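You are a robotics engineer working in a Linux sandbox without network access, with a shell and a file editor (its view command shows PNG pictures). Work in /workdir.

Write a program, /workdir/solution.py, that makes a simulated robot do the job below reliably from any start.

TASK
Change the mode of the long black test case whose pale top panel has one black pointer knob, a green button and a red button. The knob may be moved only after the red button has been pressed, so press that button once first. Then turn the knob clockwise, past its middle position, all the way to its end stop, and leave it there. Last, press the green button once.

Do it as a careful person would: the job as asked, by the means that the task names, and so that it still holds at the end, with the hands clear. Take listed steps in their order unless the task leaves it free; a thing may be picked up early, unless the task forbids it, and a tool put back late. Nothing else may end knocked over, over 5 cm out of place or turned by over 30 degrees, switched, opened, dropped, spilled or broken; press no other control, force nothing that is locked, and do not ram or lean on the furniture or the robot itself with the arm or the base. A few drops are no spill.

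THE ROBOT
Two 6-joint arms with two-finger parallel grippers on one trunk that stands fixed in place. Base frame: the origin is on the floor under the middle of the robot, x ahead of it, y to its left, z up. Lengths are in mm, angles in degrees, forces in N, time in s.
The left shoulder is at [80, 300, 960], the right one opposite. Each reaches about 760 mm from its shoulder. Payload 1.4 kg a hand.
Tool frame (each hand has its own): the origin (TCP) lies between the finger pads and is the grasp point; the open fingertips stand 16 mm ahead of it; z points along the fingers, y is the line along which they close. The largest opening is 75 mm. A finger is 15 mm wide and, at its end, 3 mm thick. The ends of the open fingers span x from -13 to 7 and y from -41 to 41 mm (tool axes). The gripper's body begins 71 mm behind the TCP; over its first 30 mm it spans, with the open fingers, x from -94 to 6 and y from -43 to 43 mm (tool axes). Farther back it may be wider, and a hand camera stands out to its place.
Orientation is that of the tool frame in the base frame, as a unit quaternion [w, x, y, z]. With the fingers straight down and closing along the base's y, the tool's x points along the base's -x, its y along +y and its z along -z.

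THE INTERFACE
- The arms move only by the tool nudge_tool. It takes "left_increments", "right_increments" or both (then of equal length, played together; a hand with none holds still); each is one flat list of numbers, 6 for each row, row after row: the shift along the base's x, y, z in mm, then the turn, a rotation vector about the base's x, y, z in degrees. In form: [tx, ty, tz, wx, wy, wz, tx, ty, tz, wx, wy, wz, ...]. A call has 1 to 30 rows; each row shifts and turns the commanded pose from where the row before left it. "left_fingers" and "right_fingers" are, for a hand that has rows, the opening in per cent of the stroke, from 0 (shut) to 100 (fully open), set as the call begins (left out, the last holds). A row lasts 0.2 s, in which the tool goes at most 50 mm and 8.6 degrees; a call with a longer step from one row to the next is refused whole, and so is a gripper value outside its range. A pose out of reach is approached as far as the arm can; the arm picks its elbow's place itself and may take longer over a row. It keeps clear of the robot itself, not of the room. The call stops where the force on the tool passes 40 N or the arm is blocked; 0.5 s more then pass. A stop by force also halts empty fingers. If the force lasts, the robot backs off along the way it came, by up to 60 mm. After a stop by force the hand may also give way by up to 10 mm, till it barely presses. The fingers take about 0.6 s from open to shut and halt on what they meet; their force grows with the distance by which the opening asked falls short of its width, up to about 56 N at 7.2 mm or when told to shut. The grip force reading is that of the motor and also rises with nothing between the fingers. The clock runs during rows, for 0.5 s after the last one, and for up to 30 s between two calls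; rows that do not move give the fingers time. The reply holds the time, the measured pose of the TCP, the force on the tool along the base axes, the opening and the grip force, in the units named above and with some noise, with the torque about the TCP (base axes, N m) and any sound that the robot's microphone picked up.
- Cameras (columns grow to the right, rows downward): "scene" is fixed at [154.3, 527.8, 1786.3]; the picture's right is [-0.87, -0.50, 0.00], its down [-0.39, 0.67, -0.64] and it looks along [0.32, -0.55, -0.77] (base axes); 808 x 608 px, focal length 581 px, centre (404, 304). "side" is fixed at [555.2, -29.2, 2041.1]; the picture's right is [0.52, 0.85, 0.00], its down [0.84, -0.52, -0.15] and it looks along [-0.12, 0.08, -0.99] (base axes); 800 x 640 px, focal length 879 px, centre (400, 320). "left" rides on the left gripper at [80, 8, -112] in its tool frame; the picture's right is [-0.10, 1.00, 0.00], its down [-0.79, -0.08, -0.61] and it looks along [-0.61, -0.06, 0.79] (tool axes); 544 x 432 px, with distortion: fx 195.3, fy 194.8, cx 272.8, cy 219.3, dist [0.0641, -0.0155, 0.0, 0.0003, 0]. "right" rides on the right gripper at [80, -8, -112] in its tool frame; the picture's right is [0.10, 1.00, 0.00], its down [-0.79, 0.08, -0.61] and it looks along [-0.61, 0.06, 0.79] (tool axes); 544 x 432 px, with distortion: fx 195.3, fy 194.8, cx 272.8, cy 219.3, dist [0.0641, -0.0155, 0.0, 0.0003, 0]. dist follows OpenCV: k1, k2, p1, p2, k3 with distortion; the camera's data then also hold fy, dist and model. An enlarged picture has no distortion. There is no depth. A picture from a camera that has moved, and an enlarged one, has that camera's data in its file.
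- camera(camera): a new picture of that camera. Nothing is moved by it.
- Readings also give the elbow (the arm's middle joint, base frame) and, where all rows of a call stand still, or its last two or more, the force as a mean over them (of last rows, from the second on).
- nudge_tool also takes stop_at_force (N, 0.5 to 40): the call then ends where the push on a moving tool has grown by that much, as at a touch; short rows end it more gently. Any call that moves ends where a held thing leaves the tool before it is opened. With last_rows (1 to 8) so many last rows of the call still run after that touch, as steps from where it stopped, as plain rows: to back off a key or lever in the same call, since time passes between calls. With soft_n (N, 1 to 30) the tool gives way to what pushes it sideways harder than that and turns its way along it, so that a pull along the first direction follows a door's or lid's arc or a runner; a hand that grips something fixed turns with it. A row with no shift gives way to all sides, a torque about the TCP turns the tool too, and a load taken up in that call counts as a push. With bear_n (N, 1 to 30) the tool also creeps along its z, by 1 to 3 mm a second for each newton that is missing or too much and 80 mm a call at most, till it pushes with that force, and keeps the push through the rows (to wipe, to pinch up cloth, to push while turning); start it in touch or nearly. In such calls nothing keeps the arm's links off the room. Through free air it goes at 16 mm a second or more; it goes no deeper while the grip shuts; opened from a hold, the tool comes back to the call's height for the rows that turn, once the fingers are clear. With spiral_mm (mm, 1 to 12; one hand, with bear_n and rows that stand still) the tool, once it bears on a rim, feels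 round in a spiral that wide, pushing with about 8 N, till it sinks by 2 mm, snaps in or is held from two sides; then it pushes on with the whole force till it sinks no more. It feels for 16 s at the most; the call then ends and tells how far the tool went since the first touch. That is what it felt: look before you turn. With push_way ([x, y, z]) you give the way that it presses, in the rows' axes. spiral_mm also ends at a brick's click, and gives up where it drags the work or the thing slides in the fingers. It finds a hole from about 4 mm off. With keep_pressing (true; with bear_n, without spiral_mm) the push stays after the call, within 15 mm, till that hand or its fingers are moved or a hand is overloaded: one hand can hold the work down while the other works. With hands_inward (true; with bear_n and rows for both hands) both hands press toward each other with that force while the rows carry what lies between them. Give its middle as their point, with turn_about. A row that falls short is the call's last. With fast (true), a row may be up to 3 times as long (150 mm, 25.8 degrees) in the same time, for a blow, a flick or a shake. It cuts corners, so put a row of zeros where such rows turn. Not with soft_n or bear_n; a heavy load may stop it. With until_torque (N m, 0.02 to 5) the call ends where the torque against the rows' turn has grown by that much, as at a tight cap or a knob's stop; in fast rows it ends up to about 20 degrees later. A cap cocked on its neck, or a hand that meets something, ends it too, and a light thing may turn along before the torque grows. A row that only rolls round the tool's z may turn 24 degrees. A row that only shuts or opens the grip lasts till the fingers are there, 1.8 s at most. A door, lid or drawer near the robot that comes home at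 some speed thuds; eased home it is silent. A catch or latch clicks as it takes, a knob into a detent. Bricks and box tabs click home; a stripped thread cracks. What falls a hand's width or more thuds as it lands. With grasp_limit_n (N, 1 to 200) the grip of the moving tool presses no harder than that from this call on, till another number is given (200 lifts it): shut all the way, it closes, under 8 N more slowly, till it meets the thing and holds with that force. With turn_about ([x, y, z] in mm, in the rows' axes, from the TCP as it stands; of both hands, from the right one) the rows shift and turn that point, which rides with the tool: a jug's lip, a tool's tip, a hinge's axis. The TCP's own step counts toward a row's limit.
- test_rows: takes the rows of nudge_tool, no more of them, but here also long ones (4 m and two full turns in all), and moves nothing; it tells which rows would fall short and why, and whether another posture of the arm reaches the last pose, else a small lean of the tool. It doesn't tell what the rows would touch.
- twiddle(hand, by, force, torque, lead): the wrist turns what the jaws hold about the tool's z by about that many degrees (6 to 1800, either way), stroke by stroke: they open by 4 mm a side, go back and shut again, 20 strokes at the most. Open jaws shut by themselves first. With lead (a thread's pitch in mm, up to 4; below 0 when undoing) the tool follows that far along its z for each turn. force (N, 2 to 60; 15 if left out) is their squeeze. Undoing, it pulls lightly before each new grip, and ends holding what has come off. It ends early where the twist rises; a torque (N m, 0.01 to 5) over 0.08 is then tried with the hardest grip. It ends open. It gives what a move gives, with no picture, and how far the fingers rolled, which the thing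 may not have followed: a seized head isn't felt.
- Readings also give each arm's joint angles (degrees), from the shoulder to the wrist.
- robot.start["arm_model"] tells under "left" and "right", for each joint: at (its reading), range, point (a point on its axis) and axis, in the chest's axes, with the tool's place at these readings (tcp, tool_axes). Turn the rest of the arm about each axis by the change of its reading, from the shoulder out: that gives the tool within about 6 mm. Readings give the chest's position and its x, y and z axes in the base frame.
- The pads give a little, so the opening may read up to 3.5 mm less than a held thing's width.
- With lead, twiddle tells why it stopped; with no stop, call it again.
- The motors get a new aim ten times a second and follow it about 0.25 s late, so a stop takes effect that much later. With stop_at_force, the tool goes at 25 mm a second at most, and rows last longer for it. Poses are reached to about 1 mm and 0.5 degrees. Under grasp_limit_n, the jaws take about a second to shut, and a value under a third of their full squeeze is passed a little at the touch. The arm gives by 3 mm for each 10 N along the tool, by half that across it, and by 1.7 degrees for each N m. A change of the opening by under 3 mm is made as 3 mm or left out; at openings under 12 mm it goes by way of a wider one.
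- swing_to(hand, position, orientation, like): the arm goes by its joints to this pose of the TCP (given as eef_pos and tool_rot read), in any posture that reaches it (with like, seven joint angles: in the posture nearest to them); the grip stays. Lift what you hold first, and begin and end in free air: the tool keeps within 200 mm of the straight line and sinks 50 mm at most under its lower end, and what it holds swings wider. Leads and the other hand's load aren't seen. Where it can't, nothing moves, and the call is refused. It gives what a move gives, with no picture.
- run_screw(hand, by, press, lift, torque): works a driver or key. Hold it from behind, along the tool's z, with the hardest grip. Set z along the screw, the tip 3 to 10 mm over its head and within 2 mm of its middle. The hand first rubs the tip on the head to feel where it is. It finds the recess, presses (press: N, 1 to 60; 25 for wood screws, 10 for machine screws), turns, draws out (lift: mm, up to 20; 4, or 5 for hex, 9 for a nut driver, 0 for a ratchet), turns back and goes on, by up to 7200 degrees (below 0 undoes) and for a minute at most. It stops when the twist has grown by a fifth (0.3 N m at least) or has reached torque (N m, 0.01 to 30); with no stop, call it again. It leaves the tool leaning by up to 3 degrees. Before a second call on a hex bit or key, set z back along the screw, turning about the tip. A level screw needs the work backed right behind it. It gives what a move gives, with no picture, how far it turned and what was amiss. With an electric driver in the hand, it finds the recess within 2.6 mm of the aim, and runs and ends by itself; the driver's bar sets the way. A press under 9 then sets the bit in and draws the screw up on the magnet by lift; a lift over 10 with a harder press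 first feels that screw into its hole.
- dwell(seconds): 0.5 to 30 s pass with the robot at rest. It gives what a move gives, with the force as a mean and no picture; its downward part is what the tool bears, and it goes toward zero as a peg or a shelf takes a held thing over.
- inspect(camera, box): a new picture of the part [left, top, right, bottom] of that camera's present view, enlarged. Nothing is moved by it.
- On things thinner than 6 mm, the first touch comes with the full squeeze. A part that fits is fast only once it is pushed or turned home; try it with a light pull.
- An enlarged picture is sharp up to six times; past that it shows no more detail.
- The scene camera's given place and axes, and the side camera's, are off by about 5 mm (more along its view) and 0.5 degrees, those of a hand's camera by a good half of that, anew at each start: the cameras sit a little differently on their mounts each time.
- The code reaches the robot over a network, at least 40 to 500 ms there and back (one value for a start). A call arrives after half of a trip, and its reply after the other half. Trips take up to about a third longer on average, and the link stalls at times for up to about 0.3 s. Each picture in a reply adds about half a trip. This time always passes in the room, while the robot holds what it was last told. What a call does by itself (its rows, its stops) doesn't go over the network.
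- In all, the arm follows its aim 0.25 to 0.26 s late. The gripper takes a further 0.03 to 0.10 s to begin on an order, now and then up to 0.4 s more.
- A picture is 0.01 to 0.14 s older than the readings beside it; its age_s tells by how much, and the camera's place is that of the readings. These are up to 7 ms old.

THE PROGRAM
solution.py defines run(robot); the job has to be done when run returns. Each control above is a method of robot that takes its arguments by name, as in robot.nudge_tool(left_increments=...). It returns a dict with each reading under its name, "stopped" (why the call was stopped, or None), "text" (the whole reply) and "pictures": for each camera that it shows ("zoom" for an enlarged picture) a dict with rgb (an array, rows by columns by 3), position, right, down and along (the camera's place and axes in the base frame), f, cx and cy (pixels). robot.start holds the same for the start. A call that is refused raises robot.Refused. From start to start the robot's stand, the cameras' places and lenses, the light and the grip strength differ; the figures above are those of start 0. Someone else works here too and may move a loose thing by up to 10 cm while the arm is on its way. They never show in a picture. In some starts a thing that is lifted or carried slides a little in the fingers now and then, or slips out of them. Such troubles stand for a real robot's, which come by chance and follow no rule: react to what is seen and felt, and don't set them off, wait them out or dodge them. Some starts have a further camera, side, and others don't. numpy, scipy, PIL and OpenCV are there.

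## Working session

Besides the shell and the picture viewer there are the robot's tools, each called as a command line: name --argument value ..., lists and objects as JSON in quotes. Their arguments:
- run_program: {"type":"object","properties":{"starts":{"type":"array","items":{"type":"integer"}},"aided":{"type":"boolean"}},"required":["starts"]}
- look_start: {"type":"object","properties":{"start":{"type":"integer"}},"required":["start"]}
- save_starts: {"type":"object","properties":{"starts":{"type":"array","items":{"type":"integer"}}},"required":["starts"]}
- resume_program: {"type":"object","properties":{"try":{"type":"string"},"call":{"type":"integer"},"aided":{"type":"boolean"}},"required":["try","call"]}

Start 0 reads:
time_s: 0.0
left_eef_pos: [308.1, 299.3, 884.5]
left_tool_rot: [0.006, 0.001, 1.0, -0.003]
left_force: [1.2, 0.2, -0.2]
left_ft_torque: [0.01, -0.01, 0.0]
left_grip_width: 75.0
left_gripper_force: 0.0
left_joint angles: [0.0, 7.9, 0.0, 118.3, 53.2, 89.6, -0.2]
left_elbow: [116.1, 300.1, 1221.9]
right_eef_pos: [294.8, -378.4, 884.5]
right_tool_rot: [0.005, 0.0, 1.0, -0.006]
right_force: [-0.4, 0.4, 0.3]
right_ft_torque: [-0.01, 0.04, 0.0]
right_grip_width: 75.0
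right_gripper_force: 0.1
right_joint angles: [-15.4, 7.2, 0.0, 119.0, 52.9, 90.5, -15.4]
right_elbow: [110.9, -313.9, 1222.0]
chest position: [-0.1, 0.1, 960.1]
chest axes: [[1.0, 0.0, 0.0], [0.0, 1.0, 0.0], [0.0, 0.0, 1.0]]
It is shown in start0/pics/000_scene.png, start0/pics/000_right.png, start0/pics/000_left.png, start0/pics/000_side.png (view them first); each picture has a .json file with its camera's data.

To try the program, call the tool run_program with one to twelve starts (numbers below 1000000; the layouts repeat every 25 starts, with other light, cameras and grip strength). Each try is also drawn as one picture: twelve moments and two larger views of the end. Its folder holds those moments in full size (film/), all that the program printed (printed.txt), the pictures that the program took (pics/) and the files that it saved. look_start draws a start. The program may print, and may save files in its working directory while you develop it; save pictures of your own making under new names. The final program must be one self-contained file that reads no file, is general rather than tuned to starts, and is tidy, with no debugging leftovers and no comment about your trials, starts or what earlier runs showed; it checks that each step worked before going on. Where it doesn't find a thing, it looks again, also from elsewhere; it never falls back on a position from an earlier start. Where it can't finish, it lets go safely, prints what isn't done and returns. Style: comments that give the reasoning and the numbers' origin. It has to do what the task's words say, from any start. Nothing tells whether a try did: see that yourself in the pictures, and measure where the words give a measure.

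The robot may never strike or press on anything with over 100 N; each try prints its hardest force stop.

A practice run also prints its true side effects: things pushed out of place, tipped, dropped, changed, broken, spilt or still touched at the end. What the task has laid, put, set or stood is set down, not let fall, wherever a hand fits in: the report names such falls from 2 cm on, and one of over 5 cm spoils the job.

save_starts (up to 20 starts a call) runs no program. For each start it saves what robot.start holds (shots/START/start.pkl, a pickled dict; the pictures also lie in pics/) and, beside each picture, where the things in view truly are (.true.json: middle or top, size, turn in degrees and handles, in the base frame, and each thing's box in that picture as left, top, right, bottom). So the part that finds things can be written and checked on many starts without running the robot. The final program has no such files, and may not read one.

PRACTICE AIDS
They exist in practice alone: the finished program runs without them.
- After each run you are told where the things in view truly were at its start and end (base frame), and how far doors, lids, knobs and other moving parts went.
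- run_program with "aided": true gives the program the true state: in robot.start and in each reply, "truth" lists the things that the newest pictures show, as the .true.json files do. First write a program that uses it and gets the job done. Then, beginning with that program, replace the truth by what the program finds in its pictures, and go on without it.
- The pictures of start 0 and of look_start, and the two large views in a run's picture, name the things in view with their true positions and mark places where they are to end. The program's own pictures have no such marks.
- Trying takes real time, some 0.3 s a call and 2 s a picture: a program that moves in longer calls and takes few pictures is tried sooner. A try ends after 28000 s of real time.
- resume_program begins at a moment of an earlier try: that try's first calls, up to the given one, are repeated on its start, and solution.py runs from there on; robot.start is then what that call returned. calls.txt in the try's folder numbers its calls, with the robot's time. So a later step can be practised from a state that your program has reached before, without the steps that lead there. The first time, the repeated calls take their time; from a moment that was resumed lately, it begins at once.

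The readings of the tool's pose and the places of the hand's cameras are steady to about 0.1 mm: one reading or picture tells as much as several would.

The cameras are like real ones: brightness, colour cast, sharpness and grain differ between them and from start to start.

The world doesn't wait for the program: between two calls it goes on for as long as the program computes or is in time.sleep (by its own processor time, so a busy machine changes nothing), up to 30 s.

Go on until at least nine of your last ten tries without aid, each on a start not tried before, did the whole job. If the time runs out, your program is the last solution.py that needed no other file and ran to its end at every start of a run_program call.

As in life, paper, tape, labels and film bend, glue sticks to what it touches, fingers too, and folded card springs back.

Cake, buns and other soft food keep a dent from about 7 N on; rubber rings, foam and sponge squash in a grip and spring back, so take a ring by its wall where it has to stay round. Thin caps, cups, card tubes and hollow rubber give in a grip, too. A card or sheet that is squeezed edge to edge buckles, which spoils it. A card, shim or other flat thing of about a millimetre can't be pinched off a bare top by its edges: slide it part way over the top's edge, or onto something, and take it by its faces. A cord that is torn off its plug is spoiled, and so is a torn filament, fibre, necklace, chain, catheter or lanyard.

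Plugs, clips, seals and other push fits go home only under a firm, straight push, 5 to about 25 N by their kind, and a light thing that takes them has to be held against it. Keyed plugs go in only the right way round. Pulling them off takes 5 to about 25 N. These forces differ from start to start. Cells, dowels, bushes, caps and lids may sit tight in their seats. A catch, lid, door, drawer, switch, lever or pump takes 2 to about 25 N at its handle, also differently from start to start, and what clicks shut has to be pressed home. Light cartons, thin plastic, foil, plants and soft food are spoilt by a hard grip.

```bash
cd /workdir; ls -laR . | head -50; cat start0/pics/*.json; nproc; python3 -c "import cv2, scipy, numpy; print(cv2.__version__, scipy.__version__, numpy.__version__)"
```

```text
.:
total 16
drwxr-xr-x  4 agent agent 4096 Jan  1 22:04 .
drwxr-xr-x 22 root  root  4096 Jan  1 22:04 ..
drwxr-xr-x  2 agent agent 4096 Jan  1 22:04 pics
drwxr-xr-x  3 agent agent 4096 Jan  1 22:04 start0

./pics:
total 8
drwxr-xr-x 2 agent agent 4096 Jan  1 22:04 .
drwxr-xr-x 4 agent agent 4096 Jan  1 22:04 ..

./start0:
total 12
drwxr-xr-x 3 agent agent 4096 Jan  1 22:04 .
drwxr-xr-x 4 agent agent 4096 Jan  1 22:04 ..
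drwxr-xr-x 2 agent agent 4096 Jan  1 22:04 pics

./start0/pics:
total 2136
drwxr-xr-x 2 agent agent   4096 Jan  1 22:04 .
drwxr-xr-x 3 agent agent   4096 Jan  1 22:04 ..
-rw-r--r-- 1 agent agent    272 Jan  1  1970 000_left.json
-rw-r--r-- 1 agent agent 329489 Jan  1  1970 000_left.png
-rw-r--r-- 1 agent agent    269 Jan  1  1970 000_right.json
-rw-r--r-- 1 agent agent 287593 Jan  1  1970 000_right.png
-rw-r--r-- 1 agent agent    194 Jan  1  1970 000_scene.json
-rw-r--r-- 1 agent agent 797906 Jan  1  1970 000_scene.png
-rw-r--r-- 1 agent agent    192 Jan  1  1970 000_side.json
-rw-r--r-- 1 agent agent 740478 Jan  1  1970 000_side.png
{"position": [227.0, 305.8, 995.3], "right": [0.1008, 0.9949, -0.0065], "down": [0.7796, -0.0749, 0.6218], "along": [0.6182, -0.0677, -0.7831], "f": 195.3, "cx": 272.8, "cy": 219.3, "fy": 194.8, "dist": [0.0641, -0.0155, 0.0, 0.0003, 0], "model": "radial", "age_s": 0.016}{"position": [213.3, -384.7, 996.5], "right": [-0.0964, 0.9953, -0.0137], "down": [0.7801, 0.084, 0.62], "along": [0.6183, 0.0491, -0.7844], "f": 195.3, "cx": 272.8, "cy": 219.3, "fy": 194.8, "dist": [0.0641, -0.0155, 0.0, 0.0003, 0], "model": "radial", "age_s": 0.041}{"position": [154.3, 527.8, 1786.3], "right": [-0.8657, -0.5006, 0.0], "down": [-0.3855, 0.6666, -0.638], "along": [0.3194, -0.5523, -0.77], "f": 581.2, "cx": 404.0, "cy": 304.0, "age_s": 0.028}{"position": [555.2, -29.2, 2041.1], "right": [0.5235, 0.852, 0.0], "down": [0.843, -0.5179, -0.1455], "along": [-0.124, 0.0762, -0.9894], "f": 879.2, "cx": 400.0, "cy": 320.0, "age_s": 0.015}2
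4.12.0 1.16.1 2.3.5
```

View /workdir/start0/pics/000_scene.png

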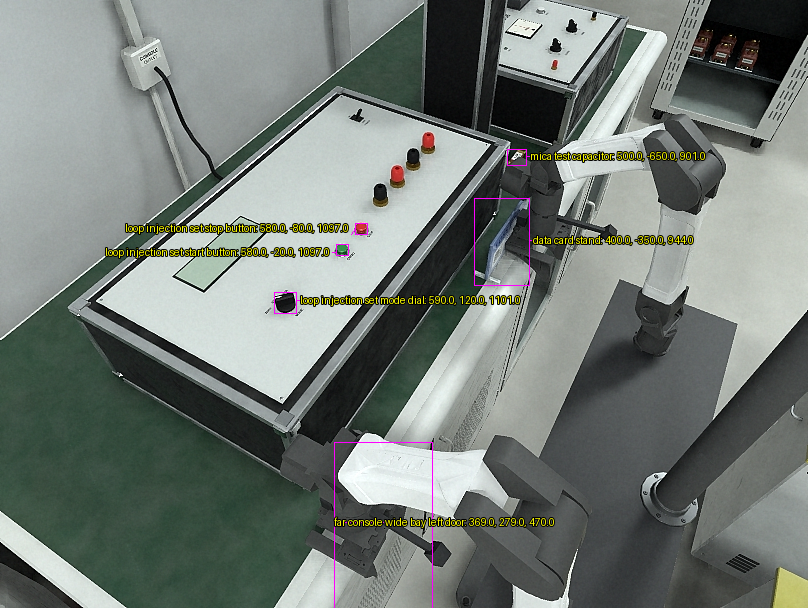

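View /workdir/start0/pics/000_side.png

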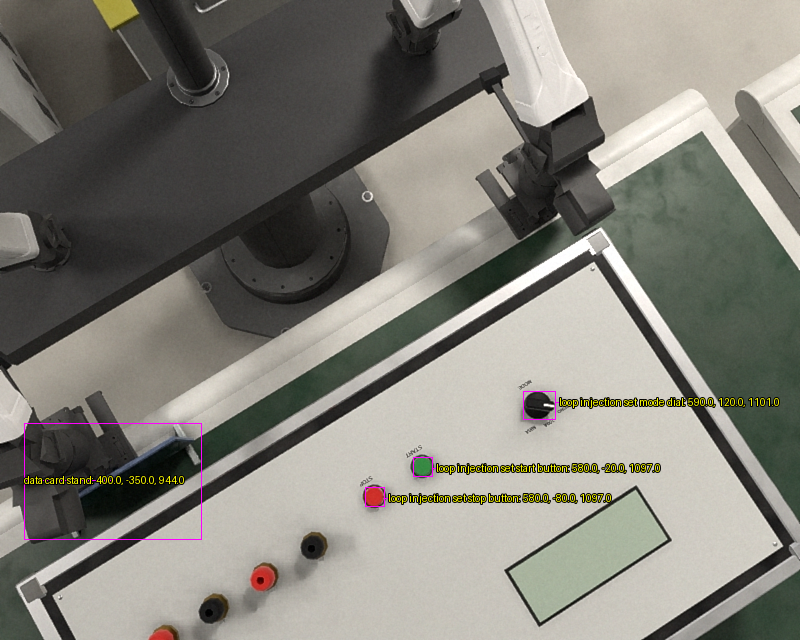

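View /workdir/start0/pics/000_left.png

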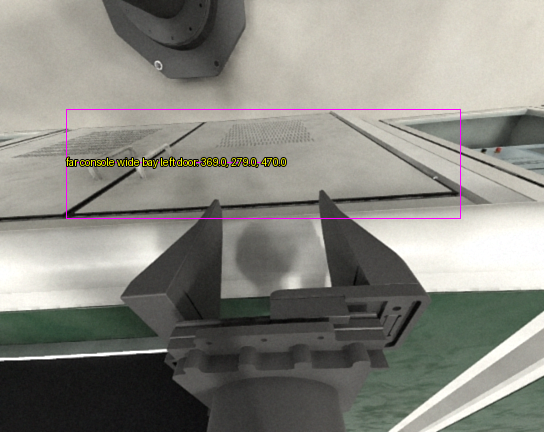

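View /workdir/start0/pics/000_right.png

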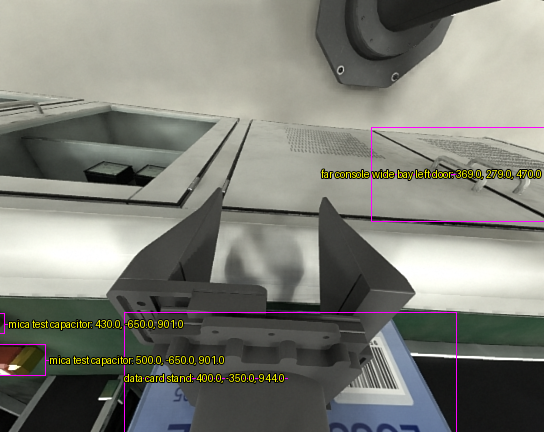

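save_starts --starts '[0,1,2,3,4,5,6,7,8,9,10,11,12]'

```text
shots/0: start.pkl, pics/000_scene.true.json, pics/000_right.true.json, pics/000_left.true.json, pics/000_side.true.json
shots/1: start.pkl, pics/000_scene.true.json, pics/000_right.true.json, pics/000_left.true.json, pics/000_side.true.json
shots/2: start.pkl, pics/000_scene.true.json, pics/000_right.true.json, pics/000_left.true.json, pics/000_side.true.json
shots/3: start.pkl, pics/000_scene.true.json, pics/000_right.true.json, pics/000_left.true.json, pics/000_side.true.json
shots/4: start.pkl, pics/000_scene.true.json, pics/000_right.true.json, pics/000_left.true.json, pics/000_side.true.json
shots/5: start.pkl, pics/000_scene.true.json, pics/000_right.true.json, pics/000_left.true.json, pics/000_side.true.json
shots/6: start.pkl, pics/000_scene.true.json, pics/000_right.true.json, pics/000_left.true.json, pics/000_side.true.json
shots/7: start.pkl, pics/000_scene.true.json, pics/000_right.true.json, pics/000_left.true.json, pics/000_side.true.json
shots/8: start.pkl, pics/000_scene.true.json, pics/000_right.true.json, pics/000_left.true.json, pics/000_side.true.json
shots/9: start.pkl, pics/000_scene.true.json, pics/000_right.true.json, pics/000_left.true.json, pics/000_side.true.json
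shots/10: start.pkl, pics/000_scene.true.json, pics/000_right.true.json, pics/000_left.true.json, pics/000_side.true.json
shots/11: start.pkl, pics/000_scene.true.json, pics/000_right.true.json, pics/000_left.true.json, pics/000_side.true.json
shots/12: start.pkl, pics/000_scene.true.json, pics/000_right.true.json, pics/000_left.true.json, pics/000_side.true.json
```

```bash
cd /workdir; ls -R shots/1; cat shots/1/pics/000_scene.true.json; echo; python3 -c "
import pickle, pprint
d=pickle.load(open('shots/1/start.pkl','rb'))
for k,v in d.items():
    if k=='pictures':
        for c,p in v.items(): print(c,{a:(b if a!='rgb' else b.shape) for a,b in p.items()})
    else: print(k, pprint.pformat(v, width=200))
"
```

```text
shots/1:
pics
start.pkl

shots/1/pics:
000_left.json
000_left.png
000_left.true.json
000_right.json
000_right.png
000_right.true.json
000_scene.json
000_scene.png
000_scene.true.json
000_side.json
000_side.png
000_side.true.json
{"time_s": 0.0, "things": [{"name": "loop injection set stop button", "centre": [530.0, -30.0, 1097.0], "handles": [[530.0, -30.0, 1100.0]], "moves": "slides", "axis": [0.0, 0.0, -1.0], "now": -0.0, "shut_open": [0.0, 3.0], "box": [334, 263, 346, 275]}, {"name": "loop injection set mode dial", "centre": [540.0, 170.0, 1101.0], "handles": [[540.0, 170.0, 1106.0]], "moves": "turns", "axis": [0.0, 0.0, -1.0], "pivot": [540.0, 170.0, 1090.0], "now": 0.0, "shut_open": [0.0, 100.0], "box": [253, 337, 276, 359]}, {"name": "loop injection set start button", "centre": [530.0, 30.0, 1097.0], "handles": [[530.0, 30.0, 1100.0]], "moves": "slides", "axis": [0.0, 0.0, -1.0], "now": -0.0, "shut_open": [0.0, 3.0], "box": [314, 286, 327, 298]}, {"name": "data card stand", "centre": [350.0, -300.0, 944.0], "size": [200.0, 60.0, 108.0], "yaw": -90.0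, "tilt": 0, "foot_top_z": [890.0, 998.0], "box": [464, 218, 531, 326]}, {"name": "mica test capacitor", "centre": [380.0, -600.0, 901.0], "size": [68.0, 23.0, 23.0], "yaw": -90.0, "tilt": 0, "foot_top_z": [890.0, 913.0], "box": [531, 186, 551, 208]}, {"name": "mica test capacitor", "centre": [450.0, -600.0, 901.0], "size": [68.0, 23.0, 23.0], "yaw": -90.0, "tilt": 0, "foot_top_z": [890.0, 913.0], "box": [501, 172, 522, 198]}, {"name": "flight case lid", "centre": [600.0, -550.0, 1110.0], "size": [140.0, 100.0, 440.0], "yaw": -180.0, "tilt": 0, "foot_top_z": [890.0, 1330.0], "box": [400, 0, 492, 164]}]}
stopped None
text ('time_s: 0.0\n'
 'left_eef_pos: [307.6, 300.5, 1032.6]\n'
 'left_tool_rot: [0.005, 0.0, 1.0, -0.003]\n'
 'left_force: [-0.9, 0.3, -0.3]\n'
 'left_ft_torque: [0.01, -0.03, -0.01]\n'
 'left_grip_width: 75.0\n'
 'left_gripper_force: 0.0\n'
 'left_joint angles: [-0.3, 4.9, 0.0, 87.4, 87.3, 89.7, -0.2]\n'
 'left_elbow: [101.9, 299.8, 1223.1]\n'
 'right_eef_pos: [236.4, -462.9, 1034.6]\n'
 'right_tool_rot: [-0.001, 0.003, 1.0, -0.005]\n'
 'right_force: [0.0, 0.0, 0.0]\n'
 'right_ft_torque: [0.01, 0.03, 0.04]\n'
 'right_grip_width: 75.0\n'
 'right_gripper_force: 0.0\n'
 'right_joint angles: [-36.2, 1.3, 0.0, 90.8, 87.6, 90.5, -35.9]\n'
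 'right_elbow: [81.0, -315.1, 1224.0]\n'
 'chest position: [-0.1, -0.1, 959.9]\n'
 'chest axes: [[1.0, 0.0, 0.0], [0.0, 1.0, 0.0], [0.0, 0.0, 1.0]]')
time_s 0.0
left_eef_pos [307.6, 300.5, 1032.6]
left_tool_rot [0.005, 0.0, 1.0, -0.003]
left_force [-0.9, 0.3, -0.3]
left_ft_torque [0.01, -0.03, -0.01]
left_grip_width 75.0
left_gripper_force 0.0
left_joint angles [-0.3, 4.9, 0.0, 87.4, 87.3, 89.7, -0.2]
left_elbow [101.9, 299.8, 1223.1]
right_eef_pos [236.4, -462.9, 1034.6]
right_tool_rot [-0.001, 0.003, 1.0, -0.005]
right_force [0.0, 0.0, 0.0]
right_ft_torque [0.01, 0.03, 0.04]
right_grip_width 75.0
right_gripper_force 0.0
right_joint angles [-36.2, 1.3, 0.0, 90.8, 87.6, 90.5, -35.9]
right_elbow [81.0, -315.1, 1224.0]
chest position [-0.1, -0.1, 959.9]
chest axes [[1.0, 0.0, 0.0], [0.0, 1.0, 0.0], [0.0, 0.0, 1.0]]
scene {'position': array([ -15.3,  776.2, 2029.1]), 'right': array([-0.8889, -0.4582,  0.    ]), 'down': array([-0.333 ,  0.646 , -0.6869]), 'along': array([ 0.3147, -0.6105, -0.7268]), 'f': 835.2, 'cx': 404.0, 'cy': 304.0, 'age_s': 0.127, 'rgb': (608, 808, 3)}
right {'position': array([ 156.6, -468.9, 1147.3]), 'right': array([-0.0934,  0.9956, -0.0101]), 'down': array([0.7881, 0.0801, 0.6102]), 'along': array([ 0.6084,  0.0491, -0.7921]), 'f': 195.3, 'cx': 272.8, 'cy': 219.3, 'fy': 194.8, 'dist': array([ 0.0641, -0.0155,  0.    ,  0.0003,  0.    ]), 'model': 'radial', 'age_s': 0.055, 'rgb': (432, 544, 3)}
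left {'position': array([ 226.8,  306.8, 1143.7]), 'right': array([ 0.0964,  0.9954, -0.0032]), 'down': array([ 0.7819, -0.0737,  0.6191]), 'along': array([ 0.616 , -0.0623, -0.7853]), 'f': 195.3, 'cx': 272.8, 'cy': 219.3, 'fy': 194.8, 'dist': array([ 0.0641, -0.0155,  0.    ,  0.0003,  0.    ]), 'model': 'radial', 'age_s': 0.036, 'rgb': (432, 544, 3)}
side {'position': array([ 635. , -278.1, 2062. ]), 'right': array([0.8373, 0.5468, 0.    ]), 'down': array([ 0.4891, -0.7488, -0.4473]), 'along': array([-0.2446,  0.3745, -0.8944]), 'f': 879.2, 'cx': 400.0, 'cy': 320.0, 'age_s': 0.07, 'rgb': (640, 800, 3)}
arm_model {'left': {'at': [-0.26, 4.87, 0.0, 87.39, 87.27, 89.73, -0.25],
          'axis': [[0.0, 0.0, -1.0], [-0.0046, 1.0, 0.0], [0.0, 0.0, 0.0], [-0.0046, 1.0, 0.0], [-0.0046, 1.0, 0.0], [1.0, 0.0046, 0.0082], [-0.0082, 0.0047, 1.0]],
          'point': [[60.0, 300.0, -40.9], [80.0, 300.1, 0.0], [80.0, 300.1, 0.0], [102.4, 300.2, 263.0], [349.6, 301.3, 313.3], [389.7, 301.5, 239.7], [350.5, 301.2, 204.0]],
          'range': [[-148.0, 173.0], [-88.0, 118.0], [0.0, 0.0], [2.0, 175.0], [-88.0, 88.0], [2.0, 178.0], [-118.0, 118.0]],
          'slides': [False, False, False, False, False, False, False],
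          'tcp': [307.5, 300.6, 72.7],
          'tool_axes': [[-1.0, -0.0003, -0.0082], [-0.0003, 1.0, -0.0047], [0.0082, -0.0047, -1.0]]},
 'right': {'at': [-36.18, 1.31, 0.0, 90.82, 87.58, 90.54, -35.9],
           'axis': [[0.0, 0.0, 1.0], [0.5903, 0.8072, 0.0], [0.0, 0.0, 0.0], [0.5903, 0.8072, 0.0], [0.5903, 0.8072, 0.0], [-0.8072, 0.5903, -0.005], [-0.0015, -0.0106, -0.9999]],
           'point': [[60.0, -300.0, -40.9], [76.2, -311.8, 0.0], [76.2, -311.8, 0.0], [81.0, -315.3, 263.9], [280.5, -461.2, 314.8], [312.6, -484.7, 241.0], [280.7, -461.8, 205.5]],
           'range': [[-148.0, 173.0], [-88.0, 118.0], [0.0, 0.0], [2.0, 175.0], [-88.0, 88.0], [2.0, 178.0], [-118.0, 118.0]],
           'slides': [False, False, False, False, False, False, False],
           'tcp': [236.5, -463.0, 74.6],
           'tool_axes': [[-1.0, 0.0049, 0.0014], [0.0049, 0.9999, -0.0106], [-0.0015, -0.0106, -0.9999]]}}
```

```bash
cd /workdir; python3 -c "
import pickle, json, cv2, numpy as np
ims=[]
for s in range(13):
    d=pickle.load(open(f'shots/{s}/start.pkl','rb'))
    print(s, d['left_eef_pos'], d['right_eef_pos'], d['chest position'], list(d['pictures']), d['pictures']['scene']['position'], d['pictures']['scene']['f'], d['pictures']['scene']['rgb'].shape)
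    t=json.load(open(f'shots/{s}/pics/000_scene.true.json'))
    for x in (t if isinstance(t,list) else t.get('things',t)):
        print('    ',x)
    ims.append(cv2.resize(d['pictures']['scene']['rgb'][:,:,::-1],(606,456)))
cv2.imwrite('m1.png',np.vstack([np.hstack(ims[1+i*3:4+i*3]) for i in range(4)]))
"
```

```text
0 [308.1, 299.3, 884.5] [294.8, -378.4, 884.5] [-0.1, 0.1, 960.1] ['scene', 'right', 'left', 'side'] [ 154.3  527.8 1786.3] 581.2 (608, 808, 3)
     {'name': 'loop injection set stop button', 'centre': [580.0, -80.0, 1097.0], 'handles': [[580.0, -80.0, 1100.0]], 'moves': 'slides', 'axis': [0.0, 0.0, -1.0], 'now': -0.0, 'shut_open': [0.0, 3.0], 'box': [355, 223, 367, 234]}
     {'name': 'loop injection set mode dial', 'centre': [590.0, 120.0, 1101.0], 'handles': [[590.0, 120.0, 1106.0]], 'moves': 'turns', 'axis': [0.0, 0.0, -1.0], 'pivot': [590.0, 120.0, 1090.0], 'now': 0.0, 'shut_open': [0.0, 100.0], 'box': [274, 292, 296, 313]}
     {'name': 'loop injection set start button', 'centre': [580.0, -20.0, 1097.0], 'handles': [[580.0, -20.0, 1100.0]], 'moves': 'slides', 'axis': [0.0, 0.0, -1.0], 'now': -0.0, 'shut_open': [0.0, 3.0], 'box': [336, 244, 348, 255]}
     {'name': 'data card stand', 'centre': [400.0, -350.0, 944.0], 'size': [200.0, 60.0, 108.0], 'yaw': -90.0, 'tilt': 0, 'foot_top_z': [890.0, 998.0], 'box': [474, 198, 529, 285]}
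     {'name': 'mica test capacitor', 'centre': [430.0, -650.0, 901.0], 'size': [68.0, 23.0, 23.0], 'yaw': -90.0, 'tilt': 0, 'foot_top_z': [890.0, 913.0]}
     {'name': 'mica test capacitor', 'centre': [500.0, -650.0, 901.0], 'size': [68.0, 23.0, 23.0], 'yaw': -90.0, 'tilt': 0, 'foot_top_z': [890.0, 913.0], 'box': [507, 149, 526, 165]}
     {'name': 'far console wide bay left door', 'centre': [369.0, 279.0, 470.0], 'handles': [[334.0, 78.0, 620.0]], 'moves': 'turns', 'axis': [0.0, 0.0, -1.0], 'pivot': [360.0, 517.0, 0.0], 'now': 0.0, 'shut_open': [0.0, 105.0], 'box': [334, 442, 432, 608]}
1 [307.6, 300.5, 1032.6] [236.4, -462.9, 1034.6] [-0.1, -0.1, 959.9] ['scene', 'right', 'left', 'side'] [ -15.3  776.2 2029.1] 835.2 (608, 808, 3)
     {'name': 'loop injection set stop button', 'centre': [530.0, -30.0, 1097.0], 'handles': [[530.0, -30.0, 1100.0]], 'moves': 'slides', 'axis': [0.0, 0.0, -1.0], 'now': -0.0, 'shut_open': [0.0, 3.0], 'box': [334, 263, 346, 275]}
     {'name': 'loop injection set mode dial', 'centre': [540.0, 170.0, 1101.0], 'handles': [[540.0, 170.0, 1106.0]], 'moves': 'turns', 'axis': [0.0, 0.0, -1.0], 'pivot': [540.0, 170.0, 1090.0], 'now': 0.0, 'shut_open': [0.0, 100.0], 'box': [253, 337, 276, 359]}
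     {'name': 'loop injection set start button', 'centre': [530.0, 30.0, 1097.0], 'handles': [[530.0, 30.0, 1100.0]], 'moves': 'slides', 'axis': [0.0, 0.0, -1.0], 'now': -0.0, 'shut_open': [0.0, 3.0], 'box': [314, 286, 327, 298]}
     {'name': 'data card stand', 'centre': [350.0, -300.0, 944.0], 'size': [200.0, 60.0, 108.0], 'yaw': -90.0, 'tilt': 0, 'foot_top_z': [890.0, 998.0], 'box': [464, 218, 531, 326]}
     {'name': 'mica test capacitor', 'centre': [380.0, -600.0, 901.0], 'size': [68.0, 23.0, 23.0], 'yaw': -90.0, 'tilt': 0, 'foot_top_z': [890.0, 913.0], 'box': [531, 186, 551, 208]}
     {'name': 'mica test capacitor', 'centre': [450.0, -600.0, 901.0], 'size': [68.0, 23.0, 23.0], 'yaw': -90.0, 'tilt': 0, 'foot_top_z': [890.0, 913.0], 'box': [501, 172, 522, 198]}
     {'name': 'flight case lid', 'centre': [600.0, -550.0, 1110.0], 'size': [140.0, 100.0, 440.0], 'yaw': -180.0, 'tilt': 0, 'foot_top_z': [890.0, 1330.0], 'box': [400, 0, 492, 164]}
2 [306.1, 300.0, 1033.2] [236.5, -462.8, 1034.4] [0.0, 0.1, 960.2] ['scene', 'right', 'left', 'side'] [ 961.8 -530.6 1745.8] 835.2 (608, 808, 3)
     {'name': 'loop injection set stop button', 'centre': [530.0, -80.0, 1097.0], 'handles': [[530.0, -80.0, 1100.0]], 'moves': 'slides', 'axis': [0.0, 0.0, -1.0], 'now': -0.0, 'shut_open': [0.0, 3.0], 'box': [405, 480, 424, 499]}
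     {'name': 'loop injection set mode dial', 'centre': [540.0, 120.0, 1101.0], 'handles': [[540.0, 120.0, 1106.0]], 'moves': 'turns', 'axis': [0.0, 0.0, -1.0], 'pivot': [540.0, 120.0, 1090.0], 'now': 0.0, 'shut_open': [0.0, 100.0], 'box': [525, 390, 552, 416]}
     {'name': 'loop injection set start button', 'centre': [530.0, -20.0, 1097.0], 'handles': [[530.0, -20.0, 1100.0]], 'moves': 'slides', 'axis': [0.0, 0.0, -1.0], 'now': -0.0, 'shut_open': [0.0, 3.0], 'box': [443, 451, 462, 469]}
     {'name': 'data card stand', 'centre': [350.0, -350.0, 944.0], 'size': [200.0, 60.0, 108.0], 'yaw': -90.0, 'tilt': 0, 'foot_top_z': [890.0, 998.0]}
     {'name': 'mica test capacitor', 'centre': [380.0, -650.0, 901.0], 'size': [68.0, 23.0, 23.0], 'yaw': -90.0, 'tilt': 0, 'foot_top_z': [890.0, 913.0]}
     {'name': 'flight case lid', 'centre': [600.0, -600.0, 1110.0], 'size': [140.0, 100.0, 440.0], 'yaw': -180.0, 'tilt': 0, 'foot_top_z': [890.0, 1330.0]}
3 [307.4, 297.2, 884.3] [289.3, -376.2, 884.3] [-0.0, -0.0, 959.9] ['scene', 'right', 'left', 'side'] [1068.3 -352.5 1715.3] 835.2 (608, 808, 3)
     {'name': 'loop injection set stop button', 'centre': [580.0, -80.0, 1097.0], 'handles': [[580.0, -80.0, 1100.0]], 'moves': 'slides', 'axis': [0.0, 0.0, -1.0], 'now': -0.0, 'shut_open': [0.0, 3.0], 'box': [349, 478, 369, 499]}
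     {'name': 'loop injection set mode dial', 'centre': [590.0, 120.0, 1101.0], 'handles': [[590.0, 120.0, 1106.0]], 'moves': 'turns', 'axis': [0.0, 0.0, -1.0], 'pivot': [590.0, 120.0, 1090.0], 'now': 0.0, 'shut_open': [0.0, 100.0], 'box': [510, 403, 540, 432]}
     {'name': 'loop injection set start button', 'centre': [580.0, -20.0, 1097.0], 'handles': [[580.0, -20.0, 1100.0]], 'moves': 'slides', 'axis': [0.0, 0.0, -1.0], 'now': -0.0, 'shut_open': [0.0, 3.0], 'box': [401, 454, 420, 474]}
     {'name': 'data card stand', 'centre': [400.0, -350.0, 944.0], 'size': [200.0, 60.0, 108.0], 'yaw': -90.0, 'tilt': 0, 'foot_top_z': [890.0, 998.0]}
     {'name': 'mica test capacitor', 'centre': [430.0, -650.0, 901.0], 'size': [68.0, 23.0, 23.0], 'yaw': -90.0, 'tilt': 0, 'foot_top_z': [890.0, 913.0]}
     {'name': 'mica test capacitor', 'centre': [500.0, -650.0, 901.0], 'size': [68.0, 23.0, 23.0], 'yaw': -90.0, 'tilt': 0, 'foot_top_z': [890.0, 913.0]}
     {'name': 'far console wide bay left door', 'centre': [369.0, 279.0, 470.0], 'handles': [[334.0, 78.0, 620.0]], 'moves': 'turns', 'axis': [0.0, 0.0, -1.0], 'pivot': [360.0, 517.0, 0.0], 'now': 0.0, 'shut_open': [0.0, 105.0]}
4 [306.2, 302.3, 1031.9] [236.9, -461.8, 1034.1] [-0.0, 0.1, 959.8] ['scene', 'right', 'left', 'side'] [-138.  -814.8 2089.2] 762.8 (608, 808, 3)
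     {'name': 'loop injection set stop button', 'centre': [530.0, -30.0, 1097.0], 'handles': [[530.0, -30.0, 1100.0]], 'moves': 'slides', 'axis': [0.0, 0.0, -1.0], 'now': -0.0, 'shut_open': [0.0, 3.0], 'box': [486, 256, 497, 266]}
     {'name': 'loop injection set mode dial', 'centre': [540.0, 170.0, 1101.0], 'handles': [[540.0, 170.0, 1106.0]], 'moves': 'turns', 'axis': [0.0, 0.0, -1.0], 'pivot': [540.0, 170.0, 1090.0], 'now': 0.0, 'shut_open': [0.0, 100.0], 'box': [428, 188, 443, 207]}
     {'name': 'loop injection set start button', 'centre': [530.0, 30.0, 1097.0], 'handles': [[530.0, 30.0, 1100.0]], 'moves': 'slides', 'axis': [0.0, 0.0, -1.0], 'now': -0.0, 'shut_open': [0.0, 3.0], 'box': [467, 237, 478, 247]}
     {'name': 'data card stand', 'centre': [350.0, -300.0, 944.0], 'size': [200.0, 60.0, 108.0], 'yaw': -90.0, 'tilt': 0, 'foot_top_z': [890.0, 998.0], 'box': [459, 399, 508, 484]}
     {'name': 'mica test capacitor', 'centre': [380.0, -600.0, 901.0], 'size': [68.0, 23.0, 23.0], 'yaw': -90.0, 'tilt': 0, 'foot_top_z': [890.0, 913.0], 'box': [604, 586, 634, 608]}
     {'name': 'mica test capacitor', 'centre': [450.0, -600.0, 901.0], 'size': [68.0, 23.0, 23.0], 'yaw': -90.0, 'tilt': 0, 'foot_top_z': [890.0, 913.0], 'box': [637, 563, 679, 608]}
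     {'name': 'flight case lid', 'centre': [600.0, -550.0, 1110.0], 'size': [140.0, 100.0, 440.0], 'yaw': -180.0, 'tilt': 0, 'foot_top_z': [890.0, 1330.0], 'box': [648, 305, 808, 562]}
5 [306.3, 302.4, 1032.1] [239.0, -464.8, 1035.1] [0.1, 0.1, 959.9] ['scene', 'right', 'left', 'side'] [  -8.3 -956.6 2006.6] 800.8 (608, 808, 3)
     {'name': 'loop injection set stop button', 'centre': [530.0, -80.0, 1097.0], 'handles': [[530.0, -80.0, 1100.0]], 'moves': 'slides', 'axis': [0.0, 0.0, -1.0], 'now': -0.0, 'shut_open': [0.0, 3.0], 'box': [492, 284, 504, 296]}
     {'name': 'loop injection set mode dial', 'centre': [540.0, 120.0, 1101.0], 'handles': [[540.0, 120.0, 1106.0]], 'moves': 'turns', 'axis': [0.0, 0.0, -1.0], 'pivot': [540.0, 120.0, 1090.0], 'now': 0.0, 'shut_open': [0.0, 100.0], 'box': [444, 210, 461, 230]}
     {'name': 'loop injection set start button', 'centre': [530.0, -20.0, 1097.0], 'handles': [[530.0, -20.0, 1100.0]], 'moves': 'slides', 'axis': [0.0, 0.0, -1.0], 'now': -0.0, 'shut_open': [0.0, 3.0], 'box': [476, 263, 488, 274]}
     {'name': 'data card stand', 'centre': [350.0, -350.0, 944.0], 'size': [200.0, 60.0, 108.0], 'yaw': -90.0, 'tilt': 0, 'foot_top_z': [890.0, 998.0], 'box': [426, 468, 511, 579]}
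     {'name': 'mica test capacitor', 'centre': [380.0, -650.0, 901.0], 'size': [68.0, 23.0, 23.0], 'yaw': -90.0, 'tilt': 0, 'foot_top_z': [890.0, 913.0]}
     {'name': 'mica test capacitor', 'centre': [450.0, -650.0, 901.0], 'size': [68.0, 23.0, 23.0], 'yaw': -90.0, 'tilt': 0, 'foot_top_z': [890.0, 913.0]}
     {'name': 'flight case lid', 'centre': [600.0, -600.0, 1110.0], 'size': [140.0, 100.0, 440.0], 'yaw': -180.0, 'tilt': 0, 'foot_top_z': [890.0, 1330.0], 'box': [638, 361, 808, 608]}
6 [307.1, 298.1, 884.1] [292.5, -377.9, 884.4] [0.1, 0.0, 960.2] ['scene', 'right', 'left', 'side'] [ 914.2 -381.2 1834.9] 835.2 (608, 808, 3)
     {'name': 'loop injection set stop button', 'centre': [580.0, -80.0, 1097.0], 'handles': [[580.0, -80.0, 1100.0]], 'moves': 'slides', 'axis': [0.0, 0.0, -1.0], 'now': -0.0, 'shut_open': [0.0, 3.0], 'box': [393, 490, 413, 511]}
     {'name': 'loop injection set mode dial', 'centre': [590.0, 120.0, 1101.0], 'handles': [[590.0, 120.0, 1106.0]], 'moves': 'turns', 'axis': [0.0, 0.0, -1.0], 'pivot': [590.0, 120.0, 1090.0], 'now': 0.0, 'shut_open': [0.0, 100.0], 'box': [527, 388, 557, 415]}
     {'name': 'loop injection set start button', 'centre': [580.0, -20.0, 1097.0], 'handles': [[580.0, -20.0, 1100.0]], 'moves': 'slides', 'axis': [0.0, 0.0, -1.0], 'now': -0.0, 'shut_open': [0.0, 3.0], 'box': [436, 457, 455, 477]}
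     {'name': 'data card stand', 'centre': [400.0, -350.0, 944.0], 'size': [200.0, 60.0, 108.0], 'yaw': -90.0, 'tilt': 0, 'foot_top_z': [890.0, 998.0], 'box': [78, 532, 184, 608]}
     {'name': 'mica test capacitor', 'centre': [430.0, -650.0, 901.0], 'size': [68.0, 23.0, 23.0], 'yaw': -90.0, 'tilt': 0, 'foot_top_z': [890.0, 913.0]}
     {'name': 'mica test capacitor', 'centre': [500.0, -650.0, 901.0], 'size': [68.0, 23.0, 23.0], 'yaw': -90.0, 'tilt': 0, 'foot_top_z': [890.0, 913.0]}
     {'name': 'far console wide bay left door', 'centre': [369.0, 279.0, 470.0], 'handles': [[334.0, 78.0, 620.0]], 'moves': 'turns', 'axis': [0.0, 0.0, -1.0], 'pivot': [360.0, 517.0, 0.0], 'now': 0.0, 'shut_open': [0.0, 105.0]}
7 [306.7, 302.6, 1033.2] [237.1, -462.4, 1034.3] [0.1, 0.2, 960.0] ['scene', 'right', 'left', 'side'] [ 217.8  507.7 1884.7] 721.3 (608, 808, 3)
     {'name': 'loop injection set stop button', 'centre': [530.0, -30.0, 1097.0], 'handles': [[530.0, -30.0, 1100.0]], 'moves': 'slides', 'axis': [0.0, 0.0, -1.0], 'now': -0.0, 'shut_open': [0.0, 3.0], 'box': [360, 237, 374, 251]}
     {'name': 'loop injection set mode dial', 'centre': [540.0, 170.0, 1101.0], 'handles': [[540.0, 170.0, 1106.0]], 'moves': 'turns', 'axis': [0.0, 0.0, -1.0], 'pivot': [540.0, 170.0, 1090.0], 'now': 0.0, 'shut_open': [0.0, 100.0], 'box': [275, 341, 302, 367]}
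     {'name': 'loop injection set start button', 'centre': [530.0, 30.0, 1097.0], 'handles': [[530.0, 30.0, 1100.0]], 'moves': 'slides', 'axis': [0.0, 0.0, -1.0], 'now': -0.0, 'shut_open': [0.0, 3.0], 'box': [340, 268, 355, 283]}
     {'name': 'data card stand', 'centre': [350.0, -300.0, 944.0], 'size': [200.0, 60.0, 108.0], 'yaw': -90.0, 'tilt': 0, 'foot_top_z': [890.0, 998.0], 'box': [498, 160, 565, 285]}
     {'name': 'mica test capacitor', 'centre': [380.0, -600.0, 901.0], 'size': [68.0, 23.0, 23.0], 'yaw': -90.0, 'tilt': 0, 'foot_top_z': [890.0, 913.0], 'box': [558, 107, 581, 139]}
     {'name': 'mica test capacitor', 'centre': [450.0, -600.0, 901.0], 'size': [68.0, 23.0, 23.0], 'yaw': -90.0, 'tilt': 0, 'foot_top_z': [890.0, 913.0], 'box': [532, 97, 547, 128]}
     {'name': 'flight case lid', 'centre': [600.0, -550.0, 1110.0], 'size': [140.0, 100.0, 440.0], 'yaw': -180.0, 'tilt': 0, 'foot_top_z': [890.0, 1330.0], 'box': [415, 0, 512, 96]}
8 [303.9, 301.9, 1032.8] [236.8, -462.4, 1034.2] [-0.1, -0.1, 960.1] ['scene', 'right', 'left', 'side'] [ 304.8 -623.9 1936.7] 835.2 (608, 808, 3)
     {'name': 'loop injection set stop button', 'centre': [530.0, -80.0, 1097.0], 'handles': [[530.0, -80.0, 1100.0]], 'moves': 'slides', 'axis': [0.0, 0.0, -1.0], 'now': -0.0, 'shut_open': [0.0, 3.0], 'box': [494, 454, 511, 471]}
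     {'name': 'loop injection set mode dial', 'centre': [540.0, 120.0, 1101.0], 'handles': [[540.0, 120.0, 1106.0]], 'moves': 'turns', 'axis': [0.0, 0.0, -1.0], 'pivot': [540.0, 120.0, 1090.0], 'now': 0.0, 'shut_open': [0.0, 100.0], 'box': [461, 325, 483, 351]}
     {'name': 'loop injection set start button', 'centre': [530.0, -20.0, 1097.0], 'handles': [[530.0, -20.0, 1100.0]], 'moves': 'slides', 'axis': [0.0, 0.0, -1.0], 'now': -0.0, 'shut_open': [0.0, 3.0], 'box': [482, 415, 498, 431]}
     {'name': 'data card stand', 'centre': [350.0, -350.0, 944.0], 'size': [200.0, 60.0, 108.0], 'yaw': -90.0, 'tilt': 0, 'foot_top_z': [890.0, 998.0]}
     {'name': 'mica test capacitor', 'centre': [380.0, -650.0, 901.0], 'size': [68.0, 23.0, 23.0], 'yaw': -90.0, 'tilt': 0, 'foot_top_z': [890.0, 913.0]}
     {'name': 'mica test capacitor', 'centre': [450.0, -650.0, 901.0], 'size': [68.0, 23.0, 23.0], 'yaw': -90.0, 'tilt': 0, 'foot_top_z': [890.0, 913.0]}
     {'name': 'flight case lid', 'centre': [600.0, -600.0, 1110.0], 'size': [140.0, 100.0, 440.0], 'yaw': -180.0, 'tilt': 0, 'foot_top_z': [890.0, 1330.0]}
9 [305.7, 298.0, 884.3] [292.3, -377.7, 884.4] [0.0, 0.0, 959.8] ['scene', 'right', 'left', 'side'] [ 144.1 -678.7 1710.7] 524.1 (608, 808, 3)
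     {'name': 'loop injection set stop button', 'centre': [580.0, -80.0, 1097.0], 'handles': [[580.0, -80.0, 1100.0]], 'moves': 'slides', 'axis': [0.0, 0.0, -1.0], 'now': -0.0, 'shut_open': [0.0, 3.0], 'box': [484, 269, 495, 280]}
     {'name': 'loop injection set mode dial', 'centre': [590.0, 120.0, 1101.0], 'handles': [[590.0, 120.0, 1106.0]], 'moves': 'turns', 'axis': [0.0, 0.0, -1.0], 'pivot': [590.0, 120.0, 1090.0], 'now': 0.0, 'shut_open': [0.0, 100.0], 'box': [436, 206, 450, 223]}
     {'name': 'loop injection set start button', 'centre': [580.0, -20.0, 1097.0], 'handles': [[580.0, -20.0, 1100.0]], 'moves': 'slides', 'axis': [0.0, 0.0, -1.0], 'now': -0.0, 'shut_open': [0.0, 3.0], 'box': [468, 251, 478, 261]}
     {'name': 'data card stand', 'centre': [400.0, -350.0, 944.0], 'size': [200.0, 60.0, 108.0], 'yaw': -90.0, 'tilt': 0, 'foot_top_z': [890.0, 998.0], 'box': [443, 411, 515, 555]}
     {'name': 'mica test capacitor', 'centre': [430.0, -650.0, 901.0], 'size': [68.0, 23.0, 23.0], 'yaw': -90.0, 'tilt': 0, 'foot_top_z': [890.0, 913.0]}
     {'name': 'mica test capacitor', 'centre': [500.0, -650.0, 901.0], 'size': [68.0, 23.0, 23.0], 'yaw': -90.0, 'tilt': 0, 'foot_top_z': [890.0, 913.0]}
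     {'name': 'far console wide bay left door', 'centre': [369.0, 279.0, 470.0], 'handles': [[334.0, 78.0, 620.0]], 'moves': 'turns', 'axis': [0.0, 0.0, -1.0], 'pivot': [360.0, 517.0, 0.0], 'now': 0.0, 'shut_open': [0.0, 105.0], 'box': [305, 270, 377, 505]}
10 [306.1, 297.9, 1033.4] [237.7, -463.7, 1034.8] [-0.1, 0.0, 960.2] ['scene', 'right', 'left', 'side'] [-7.0000e-01 -5.6130e+02  1.8681e+03] 539.3 (608, 808, 3)
     {'name': 'loop injection set stop button', 'centre': [530.0, -30.0, 1097.0], 'handles': [[530.0, -30.0, 1100.0]], 'moves': 'slides', 'axis': [0.0, 0.0, -1.0], 'now': -0.0, 'shut_open': [0.0, 3.0], 'box': [479, 257, 489, 267]}
     {'name': 'loop injection set mode dial', 'centre': [540.0, 170.0, 1101.0], 'handles': [[540.0, 170.0, 1106.0]], 'moves': 'turns', 'axis': [0.0, 0.0, -1.0], 'pivot': [540.0, 170.0, 1090.0], 'now': 0.0, 'shut_open': [0.0, 100.0], 'box': [423, 194, 437, 211]}
     {'name': 'loop injection set start button', 'centre': [530.0, 30.0, 1097.0], 'handles': [[530.0, 30.0, 1100.0]], 'moves': 'slides', 'axis': [0.0, 0.0, -1.0], 'now': -0.0, 'shut_open': [0.0, 3.0], 'box': [460, 240, 470, 249]}
     {'name': 'data card stand', 'centre': [350.0, -300.0, 944.0], 'size': [200.0, 60.0, 108.0], 'yaw': -90.0, 'tilt': 0, 'foot_top_z': [890.0, 998.0], 'box': [445, 395, 491, 433]}
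     {'name': 'mica test capacitor', 'centre': [380.0, -600.0, 901.0], 'size': [68.0, 23.0, 23.0], 'yaw': -90.0, 'tilt': 0, 'foot_top_z': [890.0, 913.0], 'box': [599, 577, 636, 608]}
     {'name': 'mica test capacitor', 'centre': [450.0, -600.0, 901.0], 'size': [68.0, 23.0, 23.0], 'yaw': -90.0, 'tilt': 0, 'foot_top_z': [890.0, 913.0], 'box': [629, 551, 673, 598]}
     {'name': 'flight case lid', 'centre': [600.0, -550.0, 1110.0], 'size': [140.0, 100.0, 440.0], 'yaw': -180.0, 'tilt': 0, 'foot_top_z': [890.0, 1330.0], 'box': [638, 327, 808, 547]}
11 [302.6, 298.5, 1032.2] [236.4, -463.0, 1034.5] [0.1, -0.1, 959.9] ['scene', 'right', 'left', 'side'] [  -6.6 -724.6 1707.5] 570.5 (608, 808, 3)
     {'name': 'loop injection set stop button', 'centre': [530.0, -80.0, 1097.0], 'handles': [[530.0, -80.0, 1100.0]], 'moves': 'slides', 'axis': [0.0, 0.0, -1.0], 'now': -0.0, 'shut_open': [0.0, 3.0], 'box': [488, 274, 499, 284]}
     {'name': 'loop injection set mode dial', 'centre': [540.0, 120.0, 1101.0], 'handles': [[540.0, 120.0, 1106.0]], 'moves': 'turns', 'axis': [0.0, 0.0, -1.0], 'pivot': [540.0, 120.0, 1090.0], 'now': 0.0, 'shut_open': [0.0, 100.0], 'box': [433, 214, 447, 231]}
     {'name': 'loop injection set start button', 'centre': [530.0, -20.0, 1097.0], 'handles': [[530.0, -20.0, 1100.0]], 'moves': 'slides', 'axis': [0.0, 0.0, -1.0], 'now': -0.0, 'shut_open': [0.0, 3.0], 'box': [469, 257, 480, 267]}
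     {'name': 'data card stand', 'centre': [350.0, -350.0, 944.0], 'size': [200.0, 60.0, 108.0], 'yaw': -90.0, 'tilt': 0, 'foot_top_z': [890.0, 998.0], 'box': [440, 437, 535, 542]}
     {'name': 'mica test capacitor', 'centre': [380.0, -650.0, 901.0], 'size': [68.0, 23.0, 23.0], 'yaw': -90.0, 'tilt': 0, 'foot_top_z': [890.0, 913.0]}
     {'name': 'mica test capacitor', 'centre': [450.0, -650.0, 901.0], 'size': [68.0, 23.0, 23.0], 'yaw': -90.0, 'tilt': 0, 'foot_top_z': [890.0, 913.0]}
     {'name': 'flight case lid', 'centre': [600.0, -600.0, 1110.0], 'size': [140.0, 100.0, 440.0], 'yaw': -180.0, 'tilt': 0, 'foot_top_z': [890.0, 1330.0], 'box': [668, 339, 808, 608]}
12 [305.7, 299.7, 1032.8] [237.4, -461.4, 1033.7] [0.1, 0.1, 959.8] ['scene', 'right', 'left', 'side'] [ 776.8  590.7 1675.7] 835.2 (608, 808, 3)
     {'name': 'loop injection set stop button', 'centre': [530.0, -30.0, 1097.0], 'handles': [[530.0, -30.0, 1100.0]], 'moves': 'slides', 'axis': [0.0, 0.0, -1.0], 'now': -0.0, 'shut_open': [0.0, 3.0], 'box': [246, 380, 266, 398]}
     {'name': 'loop injection set mode dial', 'centre': [540.0, 170.0, 1101.0], 'handles': [[540.0, 170.0, 1106.0]], 'moves': 'turns', 'axis': [0.0, 0.0, -1.0], 'pivot': [540.0, 170.0, 1090.0], 'now': 0.0, 'shut_open': [0.0, 100.0], 'box': [332, 496, 366, 540]}
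     {'name': 'loop injection set start button', 'centre': [530.0, 30.0, 1097.0], 'handles': [[530.0, 30.0, 1100.0]], 'moves': 'slides', 'axis': [0.0, 0.0, -1.0], 'now': -0.0, 'shut_open': [0.0, 3.0], 'box': [273, 414, 294, 433]}
     {'name': 'data card stand', 'centre': [350.0, -300.0, 944.0], 'size': [200.0, 60.0, 108.0], 'yaw': -90.0, 'tilt': 0, 'foot_top_z': [890.0, 998.0], 'box': [259, 255, 330, 327]}
     {'name': 'mica test capacitor', 'centre': [380.0, -600.0, 901.0], 'size': [68.0, 23.0, 23.0], 'yaw': -90.0, 'tilt': 0, 'foot_top_z': [890.0, 913.0]}
     {'name': 'flight case lid', 'centre': [600.0, -550.0, 1110.0], 'size': [140.0, 100.0, 440.0], 'yaw': -180.0, 'tilt': 0, 'foot_top_z': [890.0, 1330.0], 'box': [0, 15, 115, 275]}
```

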